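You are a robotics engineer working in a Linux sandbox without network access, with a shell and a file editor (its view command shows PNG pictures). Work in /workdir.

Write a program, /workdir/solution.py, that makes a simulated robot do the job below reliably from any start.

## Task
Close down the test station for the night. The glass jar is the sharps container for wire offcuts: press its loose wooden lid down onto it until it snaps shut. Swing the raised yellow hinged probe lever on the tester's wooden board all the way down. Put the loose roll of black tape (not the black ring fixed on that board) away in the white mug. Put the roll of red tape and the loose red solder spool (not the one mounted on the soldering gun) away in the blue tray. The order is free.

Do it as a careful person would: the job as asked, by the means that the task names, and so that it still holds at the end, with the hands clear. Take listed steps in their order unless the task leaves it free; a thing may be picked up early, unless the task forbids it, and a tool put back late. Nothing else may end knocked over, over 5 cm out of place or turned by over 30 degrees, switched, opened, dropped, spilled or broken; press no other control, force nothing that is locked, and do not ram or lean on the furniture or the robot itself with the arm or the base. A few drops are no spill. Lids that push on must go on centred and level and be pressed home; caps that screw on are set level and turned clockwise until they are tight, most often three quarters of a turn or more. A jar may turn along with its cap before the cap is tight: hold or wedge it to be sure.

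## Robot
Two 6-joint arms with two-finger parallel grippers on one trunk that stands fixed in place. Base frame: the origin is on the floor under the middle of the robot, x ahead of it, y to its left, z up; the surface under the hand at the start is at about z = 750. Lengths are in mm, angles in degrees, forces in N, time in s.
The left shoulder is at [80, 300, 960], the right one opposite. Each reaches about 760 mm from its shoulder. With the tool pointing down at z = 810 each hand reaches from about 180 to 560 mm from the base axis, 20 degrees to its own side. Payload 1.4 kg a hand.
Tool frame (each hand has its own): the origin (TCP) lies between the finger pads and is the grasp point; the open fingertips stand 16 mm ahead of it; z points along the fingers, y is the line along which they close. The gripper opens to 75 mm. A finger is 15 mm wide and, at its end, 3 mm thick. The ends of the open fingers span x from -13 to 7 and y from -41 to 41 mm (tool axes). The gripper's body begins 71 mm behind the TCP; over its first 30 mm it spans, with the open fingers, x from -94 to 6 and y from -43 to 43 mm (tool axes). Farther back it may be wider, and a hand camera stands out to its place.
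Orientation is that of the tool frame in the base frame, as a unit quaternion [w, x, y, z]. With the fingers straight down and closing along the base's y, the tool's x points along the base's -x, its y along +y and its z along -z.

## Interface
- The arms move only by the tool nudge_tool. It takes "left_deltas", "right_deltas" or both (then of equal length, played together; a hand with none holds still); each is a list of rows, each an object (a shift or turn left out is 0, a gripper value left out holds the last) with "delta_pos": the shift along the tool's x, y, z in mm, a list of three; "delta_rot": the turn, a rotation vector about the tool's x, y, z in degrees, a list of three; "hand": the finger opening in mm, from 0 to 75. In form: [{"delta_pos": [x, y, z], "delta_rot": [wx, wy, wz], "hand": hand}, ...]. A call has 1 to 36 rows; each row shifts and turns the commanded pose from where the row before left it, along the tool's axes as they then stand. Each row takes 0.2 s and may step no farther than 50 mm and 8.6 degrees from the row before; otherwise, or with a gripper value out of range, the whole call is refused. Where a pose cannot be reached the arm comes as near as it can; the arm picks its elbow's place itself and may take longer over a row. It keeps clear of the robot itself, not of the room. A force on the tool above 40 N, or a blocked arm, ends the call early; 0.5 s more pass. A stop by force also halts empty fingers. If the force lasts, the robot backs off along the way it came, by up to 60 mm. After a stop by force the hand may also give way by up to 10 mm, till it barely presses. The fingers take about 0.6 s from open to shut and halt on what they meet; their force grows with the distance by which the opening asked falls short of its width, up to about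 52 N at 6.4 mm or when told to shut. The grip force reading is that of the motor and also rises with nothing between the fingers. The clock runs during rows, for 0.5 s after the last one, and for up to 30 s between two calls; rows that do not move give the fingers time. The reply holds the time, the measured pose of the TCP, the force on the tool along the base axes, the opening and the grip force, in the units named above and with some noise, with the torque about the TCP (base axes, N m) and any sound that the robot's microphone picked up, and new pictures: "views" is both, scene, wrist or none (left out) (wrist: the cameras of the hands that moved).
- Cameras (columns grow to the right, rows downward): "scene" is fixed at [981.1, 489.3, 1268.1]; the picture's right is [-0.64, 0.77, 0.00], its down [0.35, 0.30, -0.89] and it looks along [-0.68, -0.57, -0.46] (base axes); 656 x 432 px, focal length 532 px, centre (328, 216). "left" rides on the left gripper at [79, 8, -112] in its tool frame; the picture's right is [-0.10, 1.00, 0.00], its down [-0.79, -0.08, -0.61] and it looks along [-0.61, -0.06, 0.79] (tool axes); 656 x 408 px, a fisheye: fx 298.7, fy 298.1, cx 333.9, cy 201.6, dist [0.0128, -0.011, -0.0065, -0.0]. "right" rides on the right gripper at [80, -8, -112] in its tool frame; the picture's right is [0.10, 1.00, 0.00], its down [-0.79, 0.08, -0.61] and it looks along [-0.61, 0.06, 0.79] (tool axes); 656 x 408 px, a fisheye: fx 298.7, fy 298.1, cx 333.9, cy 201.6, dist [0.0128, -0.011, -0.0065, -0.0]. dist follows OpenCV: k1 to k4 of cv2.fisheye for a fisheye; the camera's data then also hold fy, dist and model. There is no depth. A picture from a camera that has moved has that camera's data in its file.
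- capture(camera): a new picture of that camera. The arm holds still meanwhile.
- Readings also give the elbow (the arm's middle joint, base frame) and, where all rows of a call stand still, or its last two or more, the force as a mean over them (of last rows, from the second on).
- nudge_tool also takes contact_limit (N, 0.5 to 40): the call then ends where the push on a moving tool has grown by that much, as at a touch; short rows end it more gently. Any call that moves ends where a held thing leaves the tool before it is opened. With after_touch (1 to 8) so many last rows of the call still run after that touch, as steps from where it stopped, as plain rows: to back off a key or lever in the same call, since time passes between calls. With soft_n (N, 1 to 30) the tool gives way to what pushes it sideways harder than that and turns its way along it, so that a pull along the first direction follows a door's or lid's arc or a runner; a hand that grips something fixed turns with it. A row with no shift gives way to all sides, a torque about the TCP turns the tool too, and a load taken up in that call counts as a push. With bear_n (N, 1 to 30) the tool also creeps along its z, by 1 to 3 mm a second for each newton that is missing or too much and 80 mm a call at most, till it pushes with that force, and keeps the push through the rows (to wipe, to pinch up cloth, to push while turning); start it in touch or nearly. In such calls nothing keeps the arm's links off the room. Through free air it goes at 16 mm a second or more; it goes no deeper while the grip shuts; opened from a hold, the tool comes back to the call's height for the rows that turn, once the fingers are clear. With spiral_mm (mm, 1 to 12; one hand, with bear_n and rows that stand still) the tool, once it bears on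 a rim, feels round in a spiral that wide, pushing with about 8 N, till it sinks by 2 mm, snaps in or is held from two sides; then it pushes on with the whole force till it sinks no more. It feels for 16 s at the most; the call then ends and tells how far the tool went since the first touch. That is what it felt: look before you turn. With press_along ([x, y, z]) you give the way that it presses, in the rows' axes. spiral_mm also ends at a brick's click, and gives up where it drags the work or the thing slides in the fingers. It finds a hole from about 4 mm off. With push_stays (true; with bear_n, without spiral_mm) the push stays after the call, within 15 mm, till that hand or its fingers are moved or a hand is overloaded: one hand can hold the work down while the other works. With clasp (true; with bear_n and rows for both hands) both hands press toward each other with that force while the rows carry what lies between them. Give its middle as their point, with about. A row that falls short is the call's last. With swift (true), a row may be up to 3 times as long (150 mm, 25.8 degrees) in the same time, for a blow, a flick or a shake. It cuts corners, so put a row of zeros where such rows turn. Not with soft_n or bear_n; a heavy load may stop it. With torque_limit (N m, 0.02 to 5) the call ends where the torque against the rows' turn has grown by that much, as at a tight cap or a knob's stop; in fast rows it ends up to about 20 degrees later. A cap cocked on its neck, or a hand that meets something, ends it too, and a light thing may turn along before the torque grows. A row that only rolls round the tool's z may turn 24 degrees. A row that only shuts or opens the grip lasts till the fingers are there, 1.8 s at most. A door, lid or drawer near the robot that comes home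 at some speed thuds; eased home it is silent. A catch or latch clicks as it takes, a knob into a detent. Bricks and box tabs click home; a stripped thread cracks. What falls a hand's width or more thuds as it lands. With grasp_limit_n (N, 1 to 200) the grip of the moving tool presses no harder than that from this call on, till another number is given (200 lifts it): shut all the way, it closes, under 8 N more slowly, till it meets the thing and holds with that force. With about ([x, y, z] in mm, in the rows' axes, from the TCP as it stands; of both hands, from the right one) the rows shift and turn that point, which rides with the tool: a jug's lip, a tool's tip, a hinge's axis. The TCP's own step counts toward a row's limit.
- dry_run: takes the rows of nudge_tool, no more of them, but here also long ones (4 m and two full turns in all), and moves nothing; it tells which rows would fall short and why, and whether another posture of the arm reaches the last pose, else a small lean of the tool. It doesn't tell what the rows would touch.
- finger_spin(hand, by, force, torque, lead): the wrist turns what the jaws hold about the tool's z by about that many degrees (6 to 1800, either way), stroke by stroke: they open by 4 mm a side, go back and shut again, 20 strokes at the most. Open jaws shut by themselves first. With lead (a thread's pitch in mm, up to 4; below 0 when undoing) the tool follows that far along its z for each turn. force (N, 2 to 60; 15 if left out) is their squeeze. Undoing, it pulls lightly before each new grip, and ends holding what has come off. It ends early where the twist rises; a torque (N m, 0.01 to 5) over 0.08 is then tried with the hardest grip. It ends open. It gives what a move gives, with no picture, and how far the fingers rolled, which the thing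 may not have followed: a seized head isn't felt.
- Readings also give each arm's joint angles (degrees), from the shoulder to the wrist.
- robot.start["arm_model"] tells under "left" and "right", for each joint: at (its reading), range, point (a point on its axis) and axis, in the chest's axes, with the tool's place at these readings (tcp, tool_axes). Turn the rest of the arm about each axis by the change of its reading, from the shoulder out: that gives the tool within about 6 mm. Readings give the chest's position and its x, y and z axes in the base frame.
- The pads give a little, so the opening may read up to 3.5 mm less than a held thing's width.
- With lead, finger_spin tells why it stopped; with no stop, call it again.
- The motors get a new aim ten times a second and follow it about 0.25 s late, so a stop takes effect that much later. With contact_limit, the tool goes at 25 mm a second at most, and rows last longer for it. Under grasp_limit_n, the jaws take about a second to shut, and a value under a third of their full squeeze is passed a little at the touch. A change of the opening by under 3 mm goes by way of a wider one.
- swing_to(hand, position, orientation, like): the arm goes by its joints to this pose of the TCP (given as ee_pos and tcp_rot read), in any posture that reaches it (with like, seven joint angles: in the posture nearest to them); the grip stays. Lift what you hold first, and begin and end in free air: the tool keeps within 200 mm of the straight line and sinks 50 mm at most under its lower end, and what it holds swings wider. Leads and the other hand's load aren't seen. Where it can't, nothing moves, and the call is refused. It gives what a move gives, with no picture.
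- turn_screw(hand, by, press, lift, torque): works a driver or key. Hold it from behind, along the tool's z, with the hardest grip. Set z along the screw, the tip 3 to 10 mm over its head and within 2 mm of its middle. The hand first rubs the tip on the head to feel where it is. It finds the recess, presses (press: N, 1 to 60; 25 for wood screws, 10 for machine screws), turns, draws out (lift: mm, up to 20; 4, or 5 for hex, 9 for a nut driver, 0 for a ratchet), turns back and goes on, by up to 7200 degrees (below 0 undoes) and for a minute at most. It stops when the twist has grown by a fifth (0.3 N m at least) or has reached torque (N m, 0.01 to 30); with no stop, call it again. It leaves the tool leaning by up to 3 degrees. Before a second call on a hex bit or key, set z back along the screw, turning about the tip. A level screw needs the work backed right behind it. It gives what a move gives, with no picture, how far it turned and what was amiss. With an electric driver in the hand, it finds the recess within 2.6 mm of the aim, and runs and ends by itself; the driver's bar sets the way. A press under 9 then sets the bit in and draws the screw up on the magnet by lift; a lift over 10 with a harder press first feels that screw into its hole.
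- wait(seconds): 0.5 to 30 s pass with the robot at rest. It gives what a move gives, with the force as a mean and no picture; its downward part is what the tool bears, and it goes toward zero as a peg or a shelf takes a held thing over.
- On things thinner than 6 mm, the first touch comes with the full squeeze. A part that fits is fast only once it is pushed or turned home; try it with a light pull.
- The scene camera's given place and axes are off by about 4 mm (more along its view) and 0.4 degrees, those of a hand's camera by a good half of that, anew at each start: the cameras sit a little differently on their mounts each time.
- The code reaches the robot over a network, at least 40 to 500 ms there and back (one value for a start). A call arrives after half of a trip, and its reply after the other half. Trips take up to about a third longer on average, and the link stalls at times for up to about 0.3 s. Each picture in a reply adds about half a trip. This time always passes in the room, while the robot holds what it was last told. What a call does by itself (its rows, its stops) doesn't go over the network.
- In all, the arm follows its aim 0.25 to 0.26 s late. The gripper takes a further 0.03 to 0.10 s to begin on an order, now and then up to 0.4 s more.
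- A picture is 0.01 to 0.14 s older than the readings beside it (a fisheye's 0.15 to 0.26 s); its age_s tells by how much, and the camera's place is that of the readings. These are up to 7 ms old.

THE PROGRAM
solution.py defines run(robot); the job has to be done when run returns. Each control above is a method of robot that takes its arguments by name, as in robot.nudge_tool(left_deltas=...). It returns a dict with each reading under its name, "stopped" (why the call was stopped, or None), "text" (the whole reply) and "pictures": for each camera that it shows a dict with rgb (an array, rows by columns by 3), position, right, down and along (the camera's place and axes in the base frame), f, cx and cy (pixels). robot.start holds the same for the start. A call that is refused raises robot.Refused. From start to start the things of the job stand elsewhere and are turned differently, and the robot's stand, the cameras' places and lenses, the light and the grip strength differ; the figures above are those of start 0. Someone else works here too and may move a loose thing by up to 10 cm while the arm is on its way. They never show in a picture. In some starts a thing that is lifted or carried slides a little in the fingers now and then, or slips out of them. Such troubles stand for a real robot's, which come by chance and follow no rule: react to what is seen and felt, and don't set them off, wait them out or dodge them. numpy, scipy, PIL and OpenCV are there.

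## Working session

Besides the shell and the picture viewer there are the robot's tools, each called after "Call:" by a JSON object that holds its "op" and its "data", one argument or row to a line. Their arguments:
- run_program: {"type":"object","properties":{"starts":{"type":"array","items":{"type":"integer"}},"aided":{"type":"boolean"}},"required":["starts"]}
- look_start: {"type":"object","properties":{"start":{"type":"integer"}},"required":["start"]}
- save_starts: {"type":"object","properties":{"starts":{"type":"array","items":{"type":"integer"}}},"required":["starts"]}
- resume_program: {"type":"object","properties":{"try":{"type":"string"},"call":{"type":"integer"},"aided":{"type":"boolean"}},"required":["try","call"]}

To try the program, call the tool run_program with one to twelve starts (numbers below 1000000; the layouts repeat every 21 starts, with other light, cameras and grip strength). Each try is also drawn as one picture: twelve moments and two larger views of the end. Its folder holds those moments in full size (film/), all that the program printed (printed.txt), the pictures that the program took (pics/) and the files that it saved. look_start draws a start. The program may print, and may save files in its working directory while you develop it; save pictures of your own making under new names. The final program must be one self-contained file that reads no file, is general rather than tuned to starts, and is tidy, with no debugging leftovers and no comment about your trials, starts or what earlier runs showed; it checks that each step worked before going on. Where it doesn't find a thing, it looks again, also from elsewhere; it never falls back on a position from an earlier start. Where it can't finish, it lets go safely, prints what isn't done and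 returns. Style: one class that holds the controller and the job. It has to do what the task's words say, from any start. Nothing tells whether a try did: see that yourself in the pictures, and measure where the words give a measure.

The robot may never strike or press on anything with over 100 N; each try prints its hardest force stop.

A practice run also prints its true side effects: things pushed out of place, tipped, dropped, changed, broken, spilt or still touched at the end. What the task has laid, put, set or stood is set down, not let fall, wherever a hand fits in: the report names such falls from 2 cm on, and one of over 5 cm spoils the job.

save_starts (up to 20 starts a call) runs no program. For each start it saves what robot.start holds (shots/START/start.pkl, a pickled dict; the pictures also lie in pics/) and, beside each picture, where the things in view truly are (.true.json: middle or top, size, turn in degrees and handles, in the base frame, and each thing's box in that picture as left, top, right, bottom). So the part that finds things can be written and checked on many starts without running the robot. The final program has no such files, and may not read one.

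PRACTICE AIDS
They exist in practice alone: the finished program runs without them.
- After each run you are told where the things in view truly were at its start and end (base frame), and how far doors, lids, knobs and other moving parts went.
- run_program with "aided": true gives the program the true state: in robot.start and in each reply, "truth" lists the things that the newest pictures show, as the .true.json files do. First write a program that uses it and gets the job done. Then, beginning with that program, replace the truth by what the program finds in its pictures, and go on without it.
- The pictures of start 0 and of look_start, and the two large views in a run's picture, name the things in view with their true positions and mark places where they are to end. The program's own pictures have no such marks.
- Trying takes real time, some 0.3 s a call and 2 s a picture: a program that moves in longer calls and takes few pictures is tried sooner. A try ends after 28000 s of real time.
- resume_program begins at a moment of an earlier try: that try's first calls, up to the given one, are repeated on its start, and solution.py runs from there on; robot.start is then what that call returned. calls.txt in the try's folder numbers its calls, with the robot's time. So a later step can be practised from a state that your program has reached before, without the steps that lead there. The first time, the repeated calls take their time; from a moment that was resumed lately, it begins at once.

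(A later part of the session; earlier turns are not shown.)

View /workdir/dev/mug_check.png

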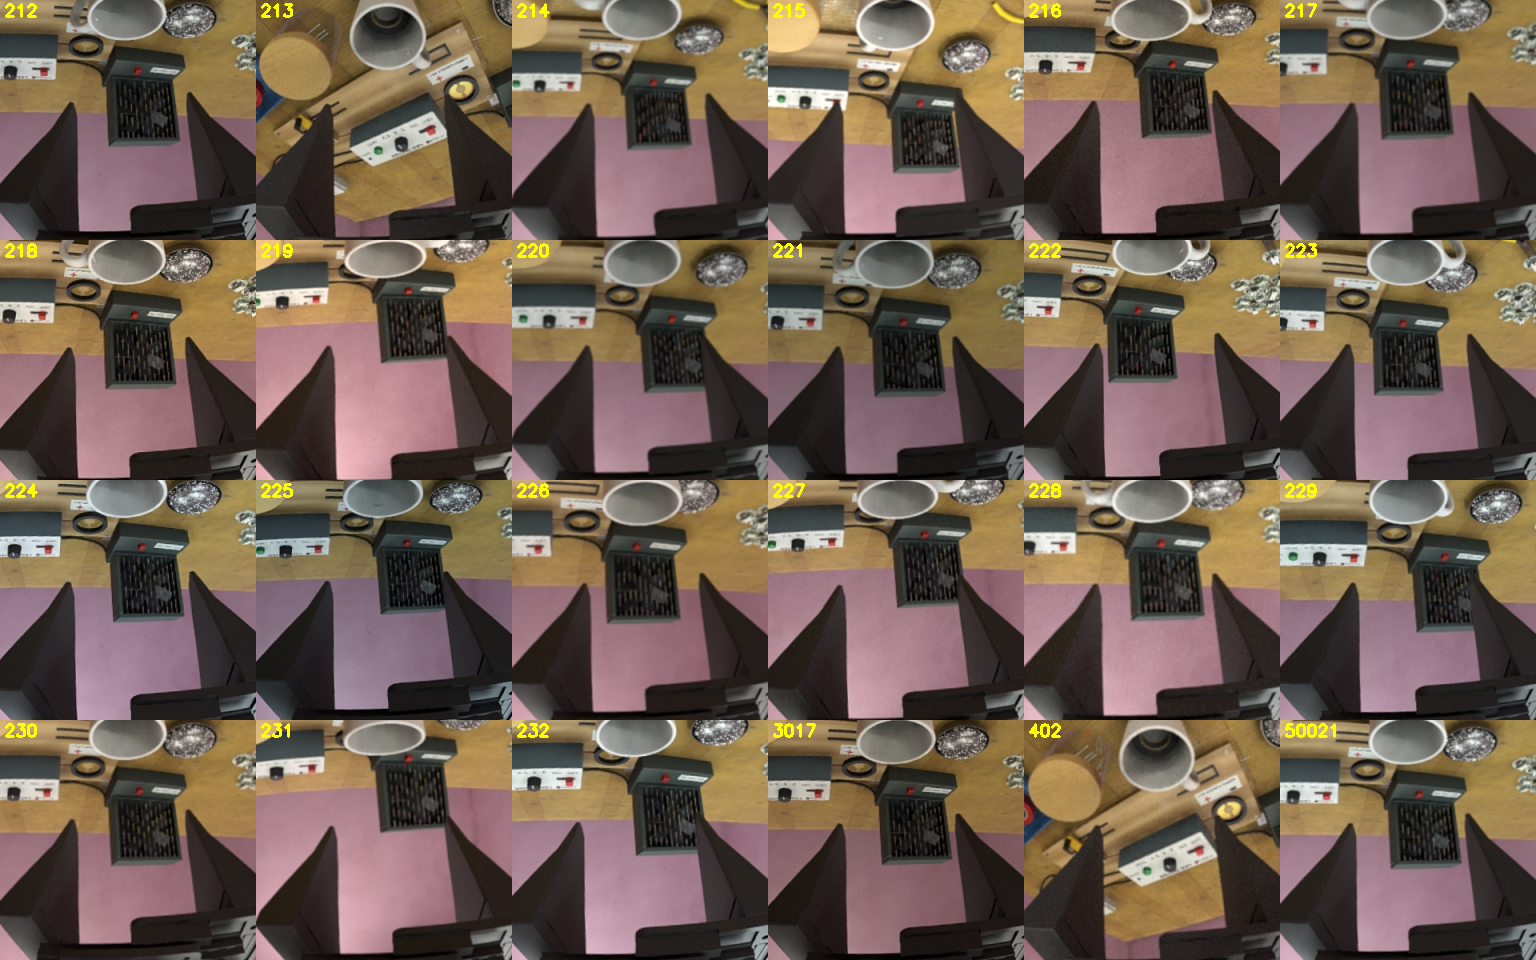

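Call:
{"op": "run_program", "data": {
  "starts": [1203,4410,7777,12058,23456,65001,100003,250250,333334,487112,765432,999001]
}}

```text
start 1203: the program ran to its end; ended at 241 s after 150 calls; force stops 0; side effects: none; picture: runs/038_start1203/film.png
truly, at the start (base frame, mm): glass storage jar middle [530.0, 7.0, 792.0], turned -135.0 degrees; probe lever middle [570.0, -210.0, 823.0], turned to 95.0 degrees (shut 0.0, open 95.0); insulating tape middle [588.0, 203.0, 759.0], turned -20.0 degrees; mug middle [663.0, 79.0, 797.0], turned 43.0 degrees; solder spool middle [511.0, 117.0, 764.0], turned 61.0 degrees; blue tray middle [385.0, -74.0, 765.0], turned -132.0 degrees; insulating tape middle [433.0, 54.0, 759.0], turned -42.0 degrees; led tester cord middle [550.0, -308.0, 776.0]; kitchen scale middle [262.0, -212.0, 759.0], turned -135.0 degrees; led tester plug middle [552.0, -424.0, 787.0], turned -135.0 degrees; fume fan plug middle [481.0, -495.0, 787.0], turned -135.0 degrees; fume fan cord middle [612.0, -279.0, 761.0]; soldering gun plug middle [490.0, 160.0, 665.0], turned -135.0 degrees; kitchen scale tare button middle [162.0, -190.0, 769.0], slid to -0.0 (shut 0.0, open 2.0); test button middle [660.0, -171.0, 817.0], slid to -0.0 (shut 0.0, open 4.0); lid middle [527.0, 3.0, 844.0], turned -135.0 degrees
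truly, at the end (base frame, mm): glass storage jar middle [531.0, 7.0, 792.0], turned -135.0 degrees; probe lever middle [532.0, -173.0, 780.0], turned to -0.0 degrees (shut 0.0, open 95.0); mug middle [663.0, 79.0, 797.0], turned 43.0 degrees; solder spool middle [349.0, -44.0, 768.0], turned 79.0 degrees; blue tray middle [385.0, -74.0, 765.0], turned -132.0 degrees; insulating tape middle [415.0, -105.0, 763.0], turned -41.0 degrees; kitchen scale middle [262.0, -212.0, 759.0], turned -135.0 degrees; kitchen scale tare button middle [162.0, -190.0, 769.0], slid to -0.0 (shut 0.0, open 2.0); fume fan plug middle [481.0, -495.0, 787.0], turned -135.0 degrees; led tester cord middle [550.0, -308.0, 776.0]; led tester plug middle [552.0, -424.0, 787.0], turned -135.0 degrees; fume fan cord middle [612.0, -279.0, 761.0]; soldering gun plug middle [490.0, 160.0, 665.0], turned -135.0 degrees; test button middle [660.0, -171.0, 817.0], slid to -0.0 (shut 0.0, open 4.0); lid middle [531.0, 8.0, 838.0], turned -136.0 degrees
truly, parts that move: probe lever turns from 0 (shut) to 95 (open) degrees: 95 at the start, -0 to 95 on the way, -0 at the end; kitchen scale tare button slides from 0 (shut) to 2 (open) mm: -0 at the start, -0 to -0 on the way, -0 at the end; test button slides from 0 (shut) to 4 (open) mm: -0 at the start, -0 to -0 on the way, -0 at the end; voltage dial turns from -40 (shut) to 40 (open) degrees: 0 at the start, 0 to 0 on the way, 0 at the end; tester power switch slides from 0 (shut) to 12 (open) mm: 0 at the start, 0 to 0 on the way, 0 at the end; top bench drawer unit drawer slides from 0 (shut) to 315 (open) mm: 0 at the start, 0 to 0 on the way, 0 at the end; pliers handle turns from 0 (shut) to 32 (open) degrees: 17 at the start, 17 to 17 on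 the way, 17 at the end; gun power switch slides from 0 (shut) to 8 (open) mm: 8 at the start, 8 to 8 on the way, 8 at the end
lid: the lid is still askew
The test station is closed down.

start 4410: the program ran to its end; ended at 388 s after 280 calls; force stops 0; side effects: scale on the floor; scale was pushed out of place; done tray was pushed out of place; solder spool was let fall 3 cm into its place; picture: runs/038_start4410/film.png
truly, at the start (base frame, mm): glass storage jar middle [530.0, -64.0, 792.0], turned -135.0 degrees; probe lever middle [570.0, -281.0, 823.0], turned to 95.0 degrees (shut 0.0, open 95.0); insulating tape middle [590.0, 133.0, 759.0], turned 76.0 degrees; mug middle [658.0, 6.0, 797.0], turned 146.0 degrees; solder spool middle [506.0, 86.0, 764.0], turned -76.0 degrees; blue tray middle [385.0, -145.0, 765.0], turned -132.0 degrees; insulating tape middle [405.0, 11.0, 759.0], turned 130.0 degrees; kitchen scale tare button middle [162.0, -261.0, 769.0], slid to -0.0 (shut 0.0, open 2.0); kitchen scale middle [262.0, -283.0, 759.0], turned -135.0 degrees; lid middle [527.0, -67.0, 844.0], turned -135.0 degrees; soldering gun plug middle [490.0, 90.0, 665.0], turned -135.0 degrees
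truly, at the end (base frame, mm): glass storage jar middle [530.0, -64.0, 792.0], turned -135.0 degrees; probe lever middle [532.0, -244.0, 780.0], turned to -0.0 degrees (shut 0.0, open 95.0); insulating tape middle [590.0, 133.0, 759.0], turned 76.0 degrees; mug middle [658.0, 6.0, 797.0], turned 146.0 degrees; solder spool middle [339.0, -261.0, 768.0], turned -116.0 degrees; blue tray middle [329.0, -271.0, 765.0], turned -117.0 degrees; insulating tape middle [383.0, -299.0, 763.0], turned 63.0 degrees; led tester cord middle [550.0, -379.0, 776.0]; lid middle [531.0, -63.0, 838.0], turned -135.0 degrees; short wire middle [535.0, -68.0, 756.0], turned -135.0 degrees; short wire middle [539.0, -72.0, 756.0], turned -135.0 degrees; short wire middle [526.0, -59.0, 756.0], turned -135.0 degrees; fume fan cord middle [612.0, -350.0, 761.0]; led tester plug middle [552.0, -495.0, 787.0], turned -135.0 degrees; top bench drawer unit drawer middle [483.0, -221.0, 537.0], slid to 0.0 (shut 0.0, open 315.0); test button middle [660.0, -242.0, 817.0], slid to -0.0 (shut 0.0, open 4.0)
truly, parts that move: probe lever turns from 0 (shut) to 95 (open) degrees: 95 at the start, -0 to 95 on the way, -0 at the end; kitchen scale tare button slides from 0 (shut) to 2 (open) mm: -0 at the start, -0 to -0 on the way, -0 at the end; test button slides from 0 (shut) to 4 (open) mm: -0 at the start, -0 to -0 on the way, -0 at the end; voltage dial turns from -40 (shut) to 40 (open) degrees: 0 at the start, 0 to 0 on the way, 0 at the end; tester power switch slides from 0 (shut) to 12 (open) mm: 0 at the start, 0 to 0 on the way, 0 at the end; top bench drawer unit drawer slides from 0 (shut) to 315 (open) mm: 0 at the start, 0 to 0 on the way, 0 at the end; pliers handle turns from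 0 (shut) to 32 (open) degrees: 17 at the start, 17 to 17 on the way, 17 at the end; gun power switch slides from 0 (shut) to 8 (open) mm: 8 at the start, 8 to 8 on the way, 8 at the end
: the arm would meet the other arm; short by 40.0 mm and 2.0 degrees)
recovery: left hand out of reach, approached as far as the arm can: row 1 (row 1: the arm would meet the other arm; short by 25.0 mm and 2.0 degrees)
recovery: left hand out of reach, approached as far as the arm can: row 1 (row 1: the arm would meet the other arm; short by 26.0 mm and 2.0 degrees)
recovery: left hand out of reach, approached as far as the arm can: row 1 (row 1: the arm would meet the other arm; short by 27.0 mm and 2.0 degrees)
recovery: left hand out of reach, approached as far as the arm can: row 1 (row 1: the arm would meet the other arm; short by 27.0 mm and 2.0 degrees)
black tape: left hand out of reach, approached as far as the arm can: row 1 (row 1: the arm would meet the other arm; short by 39.0 mm and 2.0 degrees)
recovery: left hand out of reach, approached as far as the arm can: row 1 (row 1: the arm would meet the other arm; short by 26.0 mm and 2.0 degrees)
recovery: left hand out of reach, approached as far as the arm can: row 1 (row 1: the arm would meet the other arm; short by 26.0 mm and 2.0 degrees)
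recovery: left hand out of reach, approached as far as the arm can: row 1 (row 1: the arm would meet the other arm; short by 27.0 mm and 2.0 degrees)
recovery: left hand out of reach, approached as far as the arm can: row 1 (row 1: the arm would meet the other arm; short by 26.0 mm and 2.0 degrees)
black tape: left hand out of reach, approached as far as the arm can: row 1 (row 1: the arm would meet the other arm; short by 39.0 mm and 2.0 degrees)
recovery: left hand out of reach, approached as far as the arm can: row 1 (row 1: the arm would meet the other arm; short by 25.0 mm and 2.0 degrees)
recovery: left hand out of reach, approached as far as the arm can: row 1 (row 1: the arm would meet the other arm; short by 30.0 mm and 2.0 degrees)
recovery: left hand out of reach, approached as far as the arm can: row 1 (row 1: the arm would meet the other arm; short by 25.0 mm and 2.0 degrees)
recovery: left hand out of reach, approached as far as the arm can: row 1 (row 1: the arm would meet the other arm; short by 25.0 mm and 2.0 degrees)
inspection: left hand out of reach, approached as far as the arm can: row 1 (row 1: the arm would meet the other arm; short by 40.0 mm and 2.0 degrees)
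rest: left hand out of reach, approached as far as the arm can: row 1 (row 1: the arm would meet the other arm; short by 39.0 mm and 2.0 degrees)
Not done: spool, black tape

start 7777: the program ran to its end; ended at 318 s after 175 calls; force stops 0; side effects: none; picture: runs/038_start7777/film.png
truly, at the start (base frame, mm): glass storage jar middle [495.0, -28.0, 792.0], turned -135.0 degrees; probe lever middle [534.0, -246.0, 823.0], turned to 95.0 degrees (shut 0.0, open 95.0); insulating tape middle [591.0, 165.0, 759.0], turned 80.0 degrees; mug middle [630.0, 50.0, 797.0], turned -135.0 degrees; solder spool middle [445.0, 127.0, 764.0], turned -160.0 degrees; blue tray middle [327.0, -99.0, 765.0], turned -133.0 degrees; insulating tape middle [381.0, 22.0, 759.0], turned 25.0 degrees; kitchen scale middle [226.0, -247.0, 759.0], turned -135.0 degrees; lid middle [492.0, -32.0, 844.0], turned -135.0 degrees; soldering gun plug middle [455.0, 125.0, 665.0], turned -135.0 degrees; led tester cord middle [514.0, -343.0, 776.0]
truly, at the end (base frame, mm): glass storage jar middle [496.0, -27.0, 792.0], turned -135.0 degrees; probe lever middle [497.0, -209.0, 780.0], turned to -0.0 degrees (shut 0.0, open 95.0); mug middle [630.0, 50.0, 797.0], turned -135.0 degrees; solder spool middle [292.0, -62.0, 768.0], turned 167.0 degrees; blue tray middle [327.0, -99.0, 765.0], turned -133.0 degrees; insulating tape middle [357.0, -125.0, 763.0], turned 85.0 degrees; kitchen scale middle [226.0, -247.0, 759.0], turned -135.0 degrees; led tester cord middle [514.0, -343.0, 776.0]; fume fan plug middle [445.0, -530.0, 787.0], turned -135.0 degrees; led tester plug middle [516.0, -460.0, 787.0], turned -135.0 degrees; fume fan cord middle [576.0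, -314.0, 761.0]; test button middle [625.0, -206.0, 817.0], slid to -0.0 (shut 0.0, open 4.0); lid middle [496.0, -27.0, 838.0], turned -139.0 degrees; soldering gun plug middle [455.0, 125.0, 665.0], turned -135.0 degrees; voltage dial middle [660.0, -177.0, 820.0], turned to 0.0 degrees (shut -40.0, open 40.0); soldering gun middle [700.0, 338.0, 766.0], turned -133.0 degrees
truly, parts that move: probe lever turns from 0 (shut) to 95 (open) degrees: 95 at the start, -0 to 95 on the way, -0 at the end; test button slides from 0 (shut) to 4 (open) mm: -0 at the start, -0 to -0 on the way, -0 at the end; voltage dial turns from -40 (shut) to 40 (open) degrees: 0 at the start, 0 to 0 on the way, 0 at the end; tester power switch slides from 0 (shut) to 12 (open) mm: 0 at the start, 0 to 0 on the way, 0 at the end; pliers handle turns from 0 (shut) to 32 (open) degrees: 17 at the start, 17 to 17 on the way, 17 at the end; kitchen scale tare button slides from 0 (shut) to 2 (open) mm: -0 at the start, -0 to -0 on the way, -0 at the end; gun power switch slides from 0 (shut) to 8 (open) mm: 8 at the start, 8 to 8 on the way, 8 at the end
lid: the lid is still askew
lid: the lid is still askew
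black tape: the black tape has been moved
The test station is closed down.

start 12058: the program ran to its end; ended at 229 s after 112 calls; force stops 0; side effects: none; picture: runs/038_start12058/film.png
truly, at the start (base frame, mm): glass storage jar middle [530.0, -64.0, 792.0], turned -135.0 degrees; probe lever middle [570.0, -281.0, 823.0], turned to 95.0 degrees (shut 0.0, open 95.0); insulating tape middle [625.0, 160.0, 759.0], turned -130.0 degrees; mug middle [604.0, 32.0, 797.0], turned -134.0 degrees; solder spool middle [525.0, 92.0, 764.0], turned 40.0 degrees; blue tray middle [356.0, -120.0, 765.0], turned -140.0 degrees; insulating tape middle [415.0, 13.0, 759.0], turned 129.0 degrees; kitchen scale middle [262.0, -283.0, 759.0], turned -135.0 degrees; led tester cord middle [550.0, -379.0, 776.0]; fume fan cord middle [612.0, -350.0, 761.0]; led tester plug middle [552.0, -495.0, 787.0], turned -135.0 degrees; lid middle [527.0, -67.0, 844.0], turned -135.0 degrees; test button middle [660.0, -242.0, 817.0], slid to -0.0 (shut 0.0, open 4.0); fume fan plug middle [481.0, -566.0, 787.0], turned -135.0 degrees; short wire middle [535.0, -68.0, 756.0], turned -135.0 degrees; short wire middle [526.0, -59.0, 756.0], turned -135.0 degrees
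truly, at the end (base frame, mm): glass storage jar middle [530.0, -64.0, 792.0], turned -135.0 degrees; probe lever middle [532.0, -244.0, 780.0], turned to -0.0 degrees (shut 0.0, open 95.0); mug middle [604.0, 32.0, 797.0], turned -134.0 degrees; solder spool middle [324.0, -86.0, 768.0], turned 8.0 degrees; blue tray middle [356.0, -120.0, 765.0], turned -140.0 degrees; insulating tape middle [382.0, -151.0, 763.0], turned 52.0 degrees; kitchen scale middle [262.0, -283.0, 759.0], turned -135.0 degrees; kitchen scale tare button middle [162.0, -261.0, 769.0], slid to -0.0 (shut 0.0, open 2.0); led tester cord middle [550.0, -379.0, 776.0]; fume fan plug middle [481.0, -566.0, 787.0], turned -135.0 degrees; led tester plug middle [552.0, -495.0, 787.0], turned -135.0 degrees; lid middle [531.0, -63.0, 838.0], turned -135.0 degrees; fume fan cord middle [612.0, -350.0, 761.0]; test button middle [660.0, -242.0, 817.0], slid to -0.0 (shut 0.0, open 4.0); voltage dial middle [696.0, -212.0, 820.0], turned to 0.0 degrees (shut -40.0, open 40.0); soldering gun plug middle [490.0, 90.0, 665.0], turned -135.0 degrees
truly, parts that move: probe lever turns from 0 (shut) to 95 (open) degrees: 95 at the start, -0 to 95 on the way, -0 at the end; test button slides from 0 (shut) to 4 (open) mm: -0 at the start, -0 to -0 on the way, -0 at the end; voltage dial turns from -40 (shut) to 40 (open) degrees: 0 at the start, 0 to 0 on the way, 0 at the end; kitchen scale tare button slides from 0 (shut) to 2 (open) mm: -0 at the start, -0 to -0 on the way, -0 at the end; tester power switch slides from 0 (shut) to 12 (open) mm: 0 at the start, 0 to 0 on the way, 0 at the end; top bench drawer unit drawer slides from 0 (shut) to 315 (open) mm: 0 at the start, 0 to 0 on the way, 0 at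 the end; gun power switch slides from 0 (shut) to 8 (open) mm: 8 at the start, 8 to 8 on the way, 8 at the end; pliers handle turns from 0 (shut) to 32 (open) degrees: 17 at the start, 17 to 17 on the way, 17 at the end
The test station is closed down.

start 23456: the program ran to its end; ended at 205 s after 127 calls; force stops 0; side effects: none; picture: runs/038_start23456/film.png
truly, at the start (base frame, mm): glass storage jar middle [495.0, -28.0, 792.0], turned -135.0 degrees; probe lever middle [534.0, -246.0, 823.0], turned to 95.0 degrees (shut 0.0, open 95.0); insulating tape middle [537.0, 170.0, 759.0], turned -135.0 degrees; mug middle [612.0, 56.0, 797.0], turned -177.0 degrees; solder spool middle [490.0, 103.0, 764.0], turned -162.0 degrees; blue tray middle [365.0, -109.0, 765.0], turned 43.0 degrees; insulating tape middle [412.0, 37.0, 759.0], turned -25.0 degrees; led tester cord middle [514.0, -343.0, 776.0]; led tester plug middle [516.0, -460.0, 787.0], turned -135.0 degrees; kitchen scale middle [226.0, -247.0, 759.0], turned -135.0 degrees; fume fan cord middle [576.0, -314.0, 761.0]; fume fan plug middle [445.0, -530.0, 787.0], turned -135.0 degrees; test button middle [625.0, -206.0, 817.0], slid to -0.0 (shut 0.0, open 4.0); soldering gun plug middle [455.0, 125.0, 665.0], turned -135.0 degrees; gun power switch middle [664.0, 307.0, 786.0], slid to 8.0 (shut 0.0, open 8.0); lid middle [492.0, -32.0, 844.0], turned -135.0 degrees
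truly, at the end (base frame, mm): glass storage jar middle [495.0, -28.0, 792.0], turned -135.0 degrees; probe lever middle [497.0, -209.0, 780.0], turned to -0.0 degrees (shut 0.0, open 95.0); mug middle [612.0, 56.0, 797.0], turned -177.0 degrees; solder spool middle [335.0, -74.0, 768.0], turned 138.0 degrees; blue tray middle [365.0, -109.0, 765.0], turned 43.0 degrees; insulating tape middle [395.0, -141.0, 763.0], turned -41.0 degrees; kitchen scale middle [226.0, -247.0, 759.0], turned -135.0 degrees; led tester cord middle [514.0, -343.0, 776.0]; fume fan plug middle [445.0, -530.0, 787.0], turned -135.0 degrees; led tester plug middle [516.0, -460.0, 787.0], turned -135.0 degrees; fume fan cord middle [576.0, -314.0, 761.0]; test button middle [625.0, -206.0, 817.0], slid to -0.0 (shut 0.0, open 4.0); lid middle [495.0, -28.0, 838.0], turned -136.0 degrees; soldering gun plug middle [455.0, 125.0, 665.0], turned -135.0 degrees; voltage dial middle [660.0, -177.0, 820.0], turned to 0.0 degrees (shut -40.0, open 40.0); soldering gun middle [700.0, 338.0, 766.0], turned -133.0 degrees
truly, parts that move: probe lever turns from 0 (shut) to 95 (open) degrees: 95 at the start, -0 to 95 on the way, -0 at the end; test button slides from 0 (shut) to 4 (open) mm: -0 at the start, -0 to -0 on the way, -0 at the end; gun power switch slides from 0 (shut) to 8 (open) mm: 8 at the start, 8 to 8 on the way, 8 at the end; voltage dial turns from -40 (shut) to 40 (open) degrees: 0 at the start, 0 to 0 on the way, 0 at the end; tester power switch slides from 0 (shut) to 12 (open) mm: 0 at the start, 0 to 0 on the way, 0 at the end; pliers handle turns from 0 (shut) to 32 (open) degrees: 17 at the start, 17 to 17 on the way, 17 at the end; kitchen scale tare button slides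 from 0 (shut) to 2 (open) mm: -0 at the start, -0 to -0 on the way, -0 at the end
The test station is closed down.

start 65001: the program ran to its end; ended at 306 s after 172 calls; force stops 0; side effects: none; picture: runs/038_start65001/film.png
truly, at the start (base frame, mm): glass storage jar middle [530.0, 7.0, 792.0], turned -135.0 degrees; probe lever middle [570.0, -210.0, 823.0], turned to 95.0 degrees (shut 0.0, open 95.0); insulating tape middle [588.0, 203.0, 759.0], turned -20.0 degrees; mug middle [663.0, 79.0, 797.0], turned 43.0 degrees; solder spool middle [511.0, 117.0, 764.0], turned 61.0 degrees; blue tray middle [385.0, -74.0, 765.0], turned -132.0 degrees; insulating tape middle [433.0, 54.0, 759.0], turned -42.0 degrees; led tester cord middle [550.0, -308.0, 776.0]; kitchen scale middle [262.0, -212.0, 759.0], turned -135.0 degrees; led tester plug middle [552.0, -424.0, 787.0], turned -135.0 degrees; fume fan plug middle [481.0, -495.0, 787.0], turned -135.0 degrees; fume fan cord middle [612.0, -279.0, 761.0]; soldering gun plug middle [490.0, 160.0, 665.0], turned -135.0 degrees; kitchen scale tare button middle [162.0, -190.0, 769.0], slid to -0.0 (shut 0.0, open 2.0); test button middle [660.0, -171.0, 817.0], slid to -0.0 (shut 0.0, open 4.0); lid middle [527.0, 3.0, 844.0], turned -135.0 degrees
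truly, at the end (base frame, mm): glass storage jar middle [531.0, 7.0, 792.0], turned -135.0 degrees; probe lever middle [532.0, -173.0, 780.0], turned to -0.0 degrees (shut 0.0, open 95.0); mug middle [663.0, 79.0, 797.0], turned 43.0 degrees; solder spool middle [343.0, -37.0, 768.0], turned 78.0 degrees; blue tray middle [385.0, -74.0, 765.0], turned -132.0 degrees; insulating tape middle [416.0, -106.0, 763.0], turned -41.0 degrees; kitchen scale middle [262.0, -212.0, 759.0], turned -135.0 degrees; kitchen scale tare button middle [162.0, -190.0, 769.0], slid to -0.0 (shut 0.0, open 2.0); fume fan plug middle [481.0, -495.0, 787.0], turned -135.0 degrees; led tester cord middle [550.0, -308.0, 776.0]; led tester plug middle [552.0, -424.0, 787.0], turned -135.0 degrees; fume fan cord middle [612.0, -279.0, 761.0]; soldering gun plug middle [490.0, 160.0, 665.0], turned -135.0 degrees; test button middle [660.0, -171.0, 817.0], slid to -0.0 (shut 0.0, open 4.0); lid middle [531.0, 7.0, 838.0], turned -135.0 degrees
truly, parts that move: probe lever turns from 0 (shut) to 95 (open) degrees: 95 at the start, -0 to 95 on the way, -0 at the end; kitchen scale tare button slides from 0 (shut) to 2 (open) mm: -0 at the start, -0 to -0 on the way, -0 at the end; test button slides from 0 (shut) to 4 (open) mm: -0 at the start, -0 to -0 on the way, -0 at the end; voltage dial turns from -40 (shut) to 40 (open) degrees: 0 at the start, 0 to 0 on the way, 0 at the end; tester power switch slides from 0 (shut) to 12 (open) mm: 0 at the start, 0 to 0 on the way, 0 at the end; top bench drawer unit drawer slides from 0 (shut) to 315 (open) mm: 0 at the start, 0 to 0 on the way, 0 at the end; pliers handle turns from 0 (shut) to 32 (open) degrees: 17 at the start, 17 to 17 on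 the way, 17 at the end; gun power switch slides from 0 (shut) to 8 (open) mm: 8 at the start, 8 to 8 on the way, 8 at the end
lid: the lid is still askew
spool: stopped in row 9 (left hand): the held thing left the tool; the commanded pose is now the measured one
spool: stopped in row 7 (left hand): the held thing left the tool; the commanded pose is now the measured one
The test station is closed down.

start 100003: the program ran to its end; ended at 246 s after 116 calls; force stops 0; side effects: none; picture: runs/038_start100003/film.png
truly, at the start (base frame, mm): glass storage jar middle [495.0, -28.0, 792.0], turned -135.0 degrees; probe lever middle [534.0, -246.0, 823.0], turned to 95.0 degrees (shut 0.0, open 95.0); insulating tape middle [571.0, 159.0, 759.0], turned -49.0 degrees; mug middle [615.0, 37.0, 797.0], turned 151.0 degrees; solder spool middle [453.0, 99.0, 764.0], turned -76.0 degrees; blue tray middle [333.0, -101.0, 765.0], turned -139.0 degrees; insulating tape middle [372.0, 49.0, 759.0], turned -125.0 degrees; led tester cord middle [514.0, -343.0, 776.0]; led tester plug middle [516.0, -460.0, 787.0], turned -135.0 degrees; kitchen scale middle [226.0, -247.0, 759.0], turned -135.0 degrees; fume fan cord middle [576.0, -314.0, 761.0]; fume fan plug middle [445.0, -530.0, 787.0], turned -135.0 degrees; test button middle [625.0, -206.0, 817.0], slid to -0.0 (shut 0.0, open 4.0); soldering gun plug middle [455.0, 125.0, 665.0], turned -135.0 degrees; lid middle [492.0, -32.0, 844.0], turned -135.0 degrees; voltage dial middle [660.0, -177.0, 820.0], turned to 0.0 degrees (shut -40.0, open 40.0)
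truly, at the end (base frame, mm): glass storage jar middle [495.0, -28.0, 792.0], turned -135.0 degrees; probe lever middle [497.0, -209.0, 780.0], turned to -0.0 degrees (shut 0.0, open 95.0); mug middle [615.0, 37.0, 797.0], turned 151.0 degrees; solder spool middle [300.0, -69.0, 768.0], turned -135.0 degrees; blue tray middle [331.0, -105.0, 765.0], turned -139.0 degrees; insulating tape middle [361.0, -138.0, 763.0], turned -139.0 degrees; kitchen scale middle [226.0, -247.0, 759.0], turned -135.0 degrees; led tester cord middle [514.0, -343.0, 776.0]; fume fan plug middle [445.0, -530.0, 787.0], turned -135.0 degrees; led tester plug middle [516.0, -460.0, 787.0], turned -135.0 degrees; fume fan cord middle [576.0, -314.0, 761.0]; lid middle [495.0, -28.0, 837.0], turned -135.0 degrees; test button middle [625.0, -206.0, 817.0], slid to -0.0 (shut 0.0, open 4.0); soldering gun plug middle [455.0, 125.0, 665.0], turned -135.0 degrees; voltage dial middle [660.0, -177.0, 820.0], turned to 0.0 degrees (shut -40.0, open 40.0)
truly, parts that move: probe lever turns from 0 (shut) to 95 (open) degrees: 95 at the start, 0 to 95 on the way, -0 at the end; test button slides from 0 (shut) to 4 (open) mm: -0 at the start, -0 to -0 on the way, -0 at the end; voltage dial turns from -40 (shut) to 40 (open) degrees: 0 at the start, 0 to 0 on the way, 0 at the end; tester power switch slides from 0 (shut) to 12 (open) mm: 0 at the start, 0 to 0 on the way, 0 at the end; kitchen scale tare button slides from 0 (shut) to 2 (open) mm: -0 at the start, -0 to -0 on the way, -0 at the end; top bench drawer unit drawer slides from 0 (shut) to 315 (open) mm: 0 at the start, 0 to 0 on the way, 0 at the end; pliers handle turns from 0 (shut) to 32 (open) degrees: 17 at the start, 17 to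 17 on the way, 17 at the end; gun power switch slides from 0 (shut) to 8 (open) mm: 8 at the start, 8 to 8 on the way, 8 at the end
The test station is closed down.

start 250250: the program ran to its end; ended at 216 s after 119 calls; force stops 0; side effects: none; picture: runs/038_start250250/film.png
truly, at the start (base frame, mm): glass storage jar middle [495.0, -28.0, 792.0], turned -135.0 degrees; probe lever middle [534.0, -246.0, 823.0], turned to 95.0 degrees (shut 0.0, open 95.0); insulating tape middle [535.0, 146.0, 759.0], turned 128.0 degrees; mug middle [613.0, 64.0, 797.0], turned 135.0 degrees; solder spool middle [460.0, 106.0, 764.0], turned -135.0 degrees; blue tray middle [350.0, -110.0, 765.0], turned -132.0 degrees; insulating tape middle [395.0, 54.0, 759.0], turned -140.0 degrees; soldering gun plug middle [455.0, 125.0, 665.0], turned -135.0 degrees; kitchen scale middle [226.0, -247.0, 759.0], turned -135.0 degrees; soldering gun middle [700.0, 338.0, 766.0], turned -133.0 degrees; lid middle [492.0, -32.0, 844.0], turned -135.0 degrees; long-nose pliers middle [722.0, 234.0, 755.0], turned -162.0 degrees; solder feed trigger middle [718.0, 385.0, 763.0], slid to -0.0 (shut 0.0, open 9.0); short wire middle [491.0, -24.0, 756.0], turned -135.0 degrees; pliers handle middle [719.0, 199.0, 755.0], turned to 17.0 degrees (shut 0.0, open 32.0); short wire middle [499.0, -32.0, 756.0], turned -135.0 degrees
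truly, at the end (base frame, mm): glass storage jar middle [495.0, -28.0, 792.0], turned -135.0 degrees; probe lever middle [497.0, -209.0, 780.0], turned to -0.0 degrees (shut 0.0, open 95.0); mug middle [613.0, 64.0, 797.0], turned 135.0 degrees; solder spool middle [315.0, -76.0, 768.0], turned 180.0 degrees; blue tray middle [350.0, -110.0, 765.0], turned -132.0 degrees; insulating tape middle [379.0, -140.0, 763.0], turned 139.0 degrees; kitchen scale middle [226.0, -247.0, 759.0], turned -135.0 degrees; led tester cord middle [514.0, -343.0, 776.0]; fume fan plug middle [445.0, -530.0, 787.0], turned -135.0 degrees; led tester plug middle [516.0, -460.0, 787.0], turned -135.0 degrees; fume fan cord middle [576.0, -314.0, 761.0]; test button middle [625.0, -206.0, 817.0], slid to -0.0 (shut 0.0, open 4.0); lid middle [495.0, -28.0, 838.0], turned -135.0 degrees; soldering gun plug middle [455.0, 125.0, 665.0], turned -135.0 degrees; voltage dial middle [660.0, -177.0, 820.0], turned to 0.0 degrees (shut -40.0, open 40.0)
truly, parts that move: probe lever turns from 0 (shut) to 95 (open) degrees: 95 at the start, -0 to 95 on the way, -0 at the end; solder feed trigger slides from 0 (shut) to 9 (open) mm: -0 at the start, -0 to -0 on the way, -0 at the end; pliers handle turns from 0 (shut) to 32 (open) degrees: 17 at the start, 17 to 17 on the way, 17 at the end; test button slides from 0 (shut) to 4 (open) mm: -0 at the start, -0 to -0 on the way, -0 at the end; voltage dial turns from -40 (shut) to 40 (open) degrees: 0 at the start, 0 to 0 on the way, 0 at the end; tester power switch slides from 0 (shut) to 12 (open) mm: 0 at the start, 0 to 0 on the way, 0 at the end; gun power switch slides from 0 (shut) to 8 (open) mm: 8 at the start, 8 to 8 on the way, 8 at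 the end
The test station is closed down.

start 333334: the program ran to its end; ended at 265 s after 138 calls; force stops 0; side effects: none; picture: runs/038_start333334/film.png
truly, at the start (base frame, mm): glass storage jar middle [495.0, -28.0, 792.0], turned -135.0 degrees; probe lever middle [534.0, -246.0, 823.0], turned to 95.0 degrees (shut 0.0, open 95.0); insulating tape middle [571.0, 159.0, 759.0], turned -49.0 degrees; mug middle [615.0, 37.0, 797.0], turned 151.0 degrees; solder spool middle [453.0, 99.0, 764.0], turned -76.0 degrees; blue tray middle [333.0, -101.0, 765.0], turned -139.0 degrees; insulating tape middle [372.0, 49.0, 759.0], turned -125.0 degrees; led tester cord middle [514.0, -343.0, 776.0]; kitchen scale middle [226.0, -247.0, 759.0], turned -135.0 degrees; fume fan cord middle [576.0, -314.0, 761.0]; led tester plug middle [516.0, -460.0, 787.0], turned -135.0 degrees; fume fan plug middle [445.0, -530.0, 787.0], turned -135.0 degrees; test button middle [625.0, -206.0, 817.0], slid to -0.0 (shut 0.0, open 4.0); soldering gun plug middle [455.0, 125.0, 665.0], turned -135.0 degrees; lid middle [492.0, -32.0, 844.0], turned -135.0 degrees; voltage dial middle [660.0, -177.0, 820.0], turned to 0.0 degrees (shut -40.0, open 40.0)
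truly, at the end (base frame, mm): glass storage jar middle [499.0, -25.0, 792.0], turned -134.0 degrees; probe lever middle [497.0, -209.0, 780.0], turned to -0.0 degrees (shut 0.0, open 95.0); mug middle [615.0, 37.0, 797.0], turned 151.0 degrees; solder spool middle [298.0, -69.0, 768.0], turned -136.0 degrees; blue tray middle [329.0, -105.0, 765.0], turned -139.0 degrees; insulating tape middle [357.0, -136.0, 763.0], turned -127.0 degrees; kitchen scale middle [226.0, -247.0, 759.0], turned -135.0 degrees; led tester cord middle [514.0, -343.0, 776.0]; fume fan plug middle [445.0, -530.0, 787.0], turned -135.0 degrees; led tester plug middle [516.0, -460.0, 787.0], turned -135.0 degrees; fume fan cord middle [576.0, -314.0, 761.0]; test button middle [625.0, -206.0, 817.0], slid to -0.0 (shut 0.0, open 4.0); lid middle [499.0, -25.0, 838.0], turned -135.0 degrees; soldering gun plug middle [455.0, 125.0, 665.0], turned -135.0 degrees; voltage dial middle [660.0, -177.0, 820.0], turned to 0.0 degrees (shut -40.0, open 40.0)
truly, parts that move: probe lever turns from 0 (shut) to 95 (open) degrees: 95 at the start, 0 to 95 on the way, -0 at the end; test button slides from 0 (shut) to 4 (open) mm: -0 at the start, -0 to -0 on the way, -0 at the end; voltage dial turns from -40 (shut) to 40 (open) degrees: 0 at the start, 0 to 0 on the way, 0 at the end; tester power switch slides from 0 (shut) to 12 (open) mm: 0 at the start, 0 to 0 on the way, 0 at the end; pliers handle turns from 0 (shut) to 32 (open) degrees: 17 at the start, 17 to 17 on the way, 17 at the end; kitchen scale tare button slides from 0 (shut) to 2 (open) mm: -0 at the start, -0 to -0 on the way, -0 at the end; gun power switch slides from 0 (shut) to 8 (open) mm: 8 at the start, 8 to 8 on the way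, 8 at the end
lid: the lid is still askew
The test station is closed down.

start 487112: the program ran to its end; ended at 218 s after 123 calls; force stops 0; side effects: none; picture: runs/038_start487112/film.png
truly, at the start (base frame, mm): glass storage jar middle [530.0, -64.0, 792.0], turned -135.0 degrees; probe lever middle [570.0, -281.0, 823.0], turned to 95.0 degrees (shut 0.0, open 95.0); insulating tape middle [595.0, 130.0, 759.0], turned 153.0 degrees; mug middle [665.0, 20.0, 797.0], turned 62.0 degrees; solder spool middle [499.0, 54.0, 764.0], turned -159.0 degrees; blue tray middle [385.0, -145.0, 765.0], turned -132.0 degrees; insulating tape middle [436.0, -5.0, 759.0], turned 35.0 degrees; kitchen scale tare button middle [162.0, -261.0, 769.0], slid to -0.0 (shut 0.0, open 2.0); kitchen scale middle [262.0, -283.0, 759.0], turned -135.0 degrees; lid middle [527.0, -67.0, 844.0], turned -135.0 degrees
truly, at the end (base frame, mm): glass storage jar middle [531.0, -63.0, 792.0], turned -135.0 degrees; probe lever middle [532.0, -244.0, 780.0], turned to -0.0 degrees (shut 0.0, open 95.0); mug middle [665.0, 20.0, 797.0], turned 62.0 degrees; solder spool middle [351.0, -111.0, 768.0], turned -140.0 degrees; blue tray middle [385.0, -145.0, 765.0], turned -132.0 degrees; insulating tape middle [415.0, -174.0, 763.0], turned 22.0 degrees; kitchen scale middle [262.0, -283.0, 759.0], turned -135.0 degrees; kitchen scale tare button middle [162.0, -261.0, 769.0], slid to -0.0 (shut 0.0, open 2.0); led tester cord middle [550.0, -379.0, 776.0]; fume fan plug middle [481.0, -566.0, 787.0], turned -135.0 degrees; led tester plug middle [552.0, -495.0, 787.0], turned -135.0 degrees; lid middle [531.0, -63.0, 838.0], turned -136.0 degrees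; fume fan cord middle [612.0, -350.0, 761.0]; test button middle [660.0, -242.0, 817.0], slid to -0.0 (shut 0.0, open 4.0); soldering gun plug middle [490.0, 90.0, 665.0], turned -135.0 degrees; voltage dial middle [696.0, -212.0, 820.0], turned to 0.0 degrees (shut -40.0, open 40.0)
truly, parts that move: probe lever turns from 0 (shut) to 95 (open) degrees: 95 at the start, -0 to 95 on the way, -0 at the end; kitchen scale tare button slides from 0 (shut) to 2 (open) mm: -0 at the start, -0 to -0 on the way, -0 at the end; test button slides from 0 (shut) to 4 (open) mm: -0 at the start, -0 to -0 on the way, -0 at the end; voltage dial turns from -40 (shut) to 40 (open) degrees: 0 at the start, 0 to 0 on the way, 0 at the end; tester power switch slides from 0 (shut) to 12 (open) mm: 0 at the start, 0 to 0 on the way, 0 at the end; top bench drawer unit drawer slides from 0 (shut) to 315 (open) mm: 0 at the start, 0 to 0 on the way, 0 at the end; pliers handle turns from 0 (shut) to 32 (open) degrees: 17 at the start, 17 to 17 on the way, 17 at the end; gun power switch slides from 0 (shut) to 8 (open) mm: 8 at the start, 8 to 8 on the way, 8 at the end
The test station is closed down.

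start 765432: the program ran to its end; ended at 204 s after 126 calls; force stops 0; side effects: none; picture: runs/038_start765432/film.png
truly, at the start (base frame, mm): glass storage jar middle [420.0, -20.0, 792.0], turned -90.0 degrees; probe lever middle [601.0, -146.0, 823.0], turned to 95.0 degrees (shut 0.0, open 95.0); insulating tape middle [337.0, 179.0, 759.0], turned -176.0 degrees; mug middle [470.0, 92.0, 797.0], turned 11.0 degrees; solder spool middle [293.0, 89.0, 764.0], turned 135.0 degrees; blue tray middle [375.0, -180.0, 765.0], turned -87.0 degrees; insulating tape middle [326.0, -52.0, 759.0], turned -87.0 degrees; gun power switch middle [302.0, 337.0, 786.0], slid to 8.0 (shut 0.0, open 8.0); soldering gun middle [306.0, 384.0, 766.0], turned -88.0 degrees; lid middle [420.0, -25.0, 844.0], turned -90.0 degrees; long-nose pliers middle [395.0, 326.0, 755.0], turned -117.0 degrees; solder feed trigger middle [285.0, 429.0, 763.0], slid to -0.0 (shut 0.0, open 9.0); pliers handle middle [418.0, 299.0, 755.0], turned to 17.0 degrees (shut 0.0, open 32.0); lamp cap middle [447.0, 396.0, 756.0], turned -31.0 degrees; lamp cap middle [443.0, 450.0, 756.0], turned 92.0 degrees; steel wool middle [525.0, 265.0, 768.0], turned -90.0 degrees
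truly, at the end (base frame, mm): glass storage jar middle [420.0, -20.0, 792.0], turned -90.0 degrees; probe lever middle [549.0, -146.0, 780.0], turned to -0.0 degrees (shut 0.0, open 95.0); insulating tape middle [452.0, 87.0, 766.0], turned -171.0 degrees; mug middle [470.0, 92.0, 797.0], turned 11.0 degrees; solder spool middle [327.0, -188.0, 768.0], turned 104.0 degrees; blue tray middle [378.0, -184.0, 765.0], turned -86.0 degrees; insulating tape middle [419.0, -181.0, 763.0], turned -145.0 degrees; gun power switch middle [302.0, 337.0, 786.0], slid to 8.0 (shut 0.0, open 8.0); soldering gun middle [306.0, 384.0, 766.0], turned -88.0 degrees; kitchen scale tare button middle [299.0, -420.0, 769.0], slid to -0.0 (shut 0.0, open 2.0); kitchen scale middle [385.0, -365.0, 759.0], turned -90.0 degrees; long-nose pliers middle [395.0, 326.0, 755.0], turned -117.0 degrees; solder feed trigger middle [285.0, 429.0, 763.0], slid to -0.0 (shut 0.0, open 9.0); pliers handle middle [418.0, 299.0, 755.0], turned to 17.0 degrees (shut 0.0, open 32.0); plastic chip middle [330.0, 445.0, 751.0], turned -90.0 degrees; lamp cap middle [447.0, 396.0, 756.0], turned -31.0 degrees
truly, parts that move: probe lever turns from 0 (shut) to 95 (open) degrees: 95 at the start, -0 to 95 on the way, -0 at the end; gun power switch slides from 0 (shut) to 8 (open) mm: 8 at the start, 8 to 8 on the way, 8 at the end; solder feed trigger slides from 0 (shut) to 9 (open) mm: -0 at the start, -0 to -0 on the way, -0 at the end; pliers handle turns from 0 (shut) to 32 (open) degrees: 17 at the start, 17 to 17 on the way, 17 at the end; kitchen scale tare button slides from 0 (shut) to 2 (open) mm: -0 at the start, -0 to -0 on the way, -0 at the end; test button slides from 0 (shut) to 4 (open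) mm: -0 at the start, -0 to -0 on the way, -0 at the end; voltage dial turns from -40 (shut) to 40 (open) degrees: 0 at the start, 0 to 0 on the way, 0 at the end; tester power switch slides from 0 (shut) to 12 (open) mm: 0 at the start, 0 to 0 on the way, 0 at the end
black tape: the black tape has been moved
The test station is closed down.

start 999001: the program ran to its end; ended at 198 s after 112 calls; force stops 0; side effects: none; picture: runs/038_start999001/film.png
truly, at the start (base frame, mm): glass storage jar middle [495.0, -28.0, 792.0], turned -135.0 degrees; probe lever middle [534.0, -246.0, 823.0], turned to 95.0 degrees (shut 0.0, open 95.0); insulating tape middle [545.0, 165.0, 759.0], turned 35.0 degrees; mug middle [602.0, 51.0, 797.0], turned 116.0 degrees; solder spool middle [477.0, 83.0, 764.0], turned -38.0 degrees; blue tray middle [334.0, -99.0, 765.0], turned 51.0 degrees; insulating tape middle [407.0, 30.0, 759.0], turned 75.0 degrees; led tester cord middle [514.0, -343.0, 776.0]; kitchen scale middle [226.0, -247.0, 759.0], turned -135.0 degrees; fume fan cord middle [576.0, -314.0, 761.0]; led tester plug middle [516.0, -460.0, 787.0], turned -135.0 degrees; fume fan plug middle [445.0, -530.0, 787.0], turned -135.0 degrees; test button middle [625.0, -206.0, 817.0], slid to -0.0 (shut 0.0, open 4.0); soldering gun plug middle [455.0, 125.0, 665.0], turned -135.0 degrees; lid middle [492.0, -32.0, 844.0], turned -135.0 degrees; voltage dial middle [660.0, -177.0, 820.0], turned to 0.0 degrees (shut -40.0, open 40.0)
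truly, at the end (base frame, mm): glass storage jar middle [495.0, -28.0, 792.0], turned -135.0 degrees; probe lever middle [497.0, -209.0, 780.0], turned to -0.0 degrees (shut 0.0, open 95.0); mug middle [602.0, 51.0, 797.0], turned 116.0 degrees; solder spool middle [295.0, -72.0, 768.0], turned -23.0 degrees; blue tray middle [332.0, -100.0, 765.0], turned 52.0 degrees; insulating tape middle [366.0, -130.0, 763.0], turned 78.0 degrees; kitchen scale middle [226.0, -247.0, 759.0], turned -135.0 degrees; led tester cord middle [514.0, -343.0, 776.0]; fume fan plug middle [445.0, -530.0, 787.0], turned -135.0 degrees; led tester plug middle [516.0, -460.0, 787.0], turned -135.0 degrees; fume fan cord middle [576.0, -314.0, 761.0]; test button middle [625.0, -206.0, 817.0], slid to -0.0 (shut 0.0, open 4.0); soldering gun plug middle [455.0, 125.0, 665.0], turned -135.0 degrees; lid middle [495.0, -28.0, 837.0], turned -138.0 degrees; voltage dial middle [660.0, -177.0, 820.0], turned to 0.0 degrees (shut -40.0, open 40.0); soldering gun middle [700.0, 338.0, 766.0], turned -133.0 degrees
truly, parts that move: probe lever turns from 0 (shut) to 95 (open) degrees: 95 at the start, -0 to 95 on the way, -0 at the end; test button slides from 0 (shut) to 4 (open) mm: -0 at the start, -0 to -0 on the way, -0 at the end; voltage dial turns from -40 (shut) to 40 (open) degrees: 0 at the start, 0 to 0 on the way, 0 at the end; tester power switch slides from 0 (shut) to 12 (open) mm: 0 at the start, 0 to 0 on the way, 0 at the end; top bench drawer unit drawer slides from 0 (shut) to 315 (open) mm: 0 at the start, 0 to 0 on the way, 0 at the end; pliers handle turns from 0 (shut) to 32 (open) degrees: 17 at the start, 17 to 17 on the way, 17 at the end; kitchen scale tare button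 slides from 0 (shut) to 2 (open) mm: -0 at the start, -0 to -0 on the way, -0 at the end; gun power switch slides from 0 (shut) to 8 (open) mm: 8 at the start, 8 to 8 on the way, 8 at the end
The test station is closed down.
```

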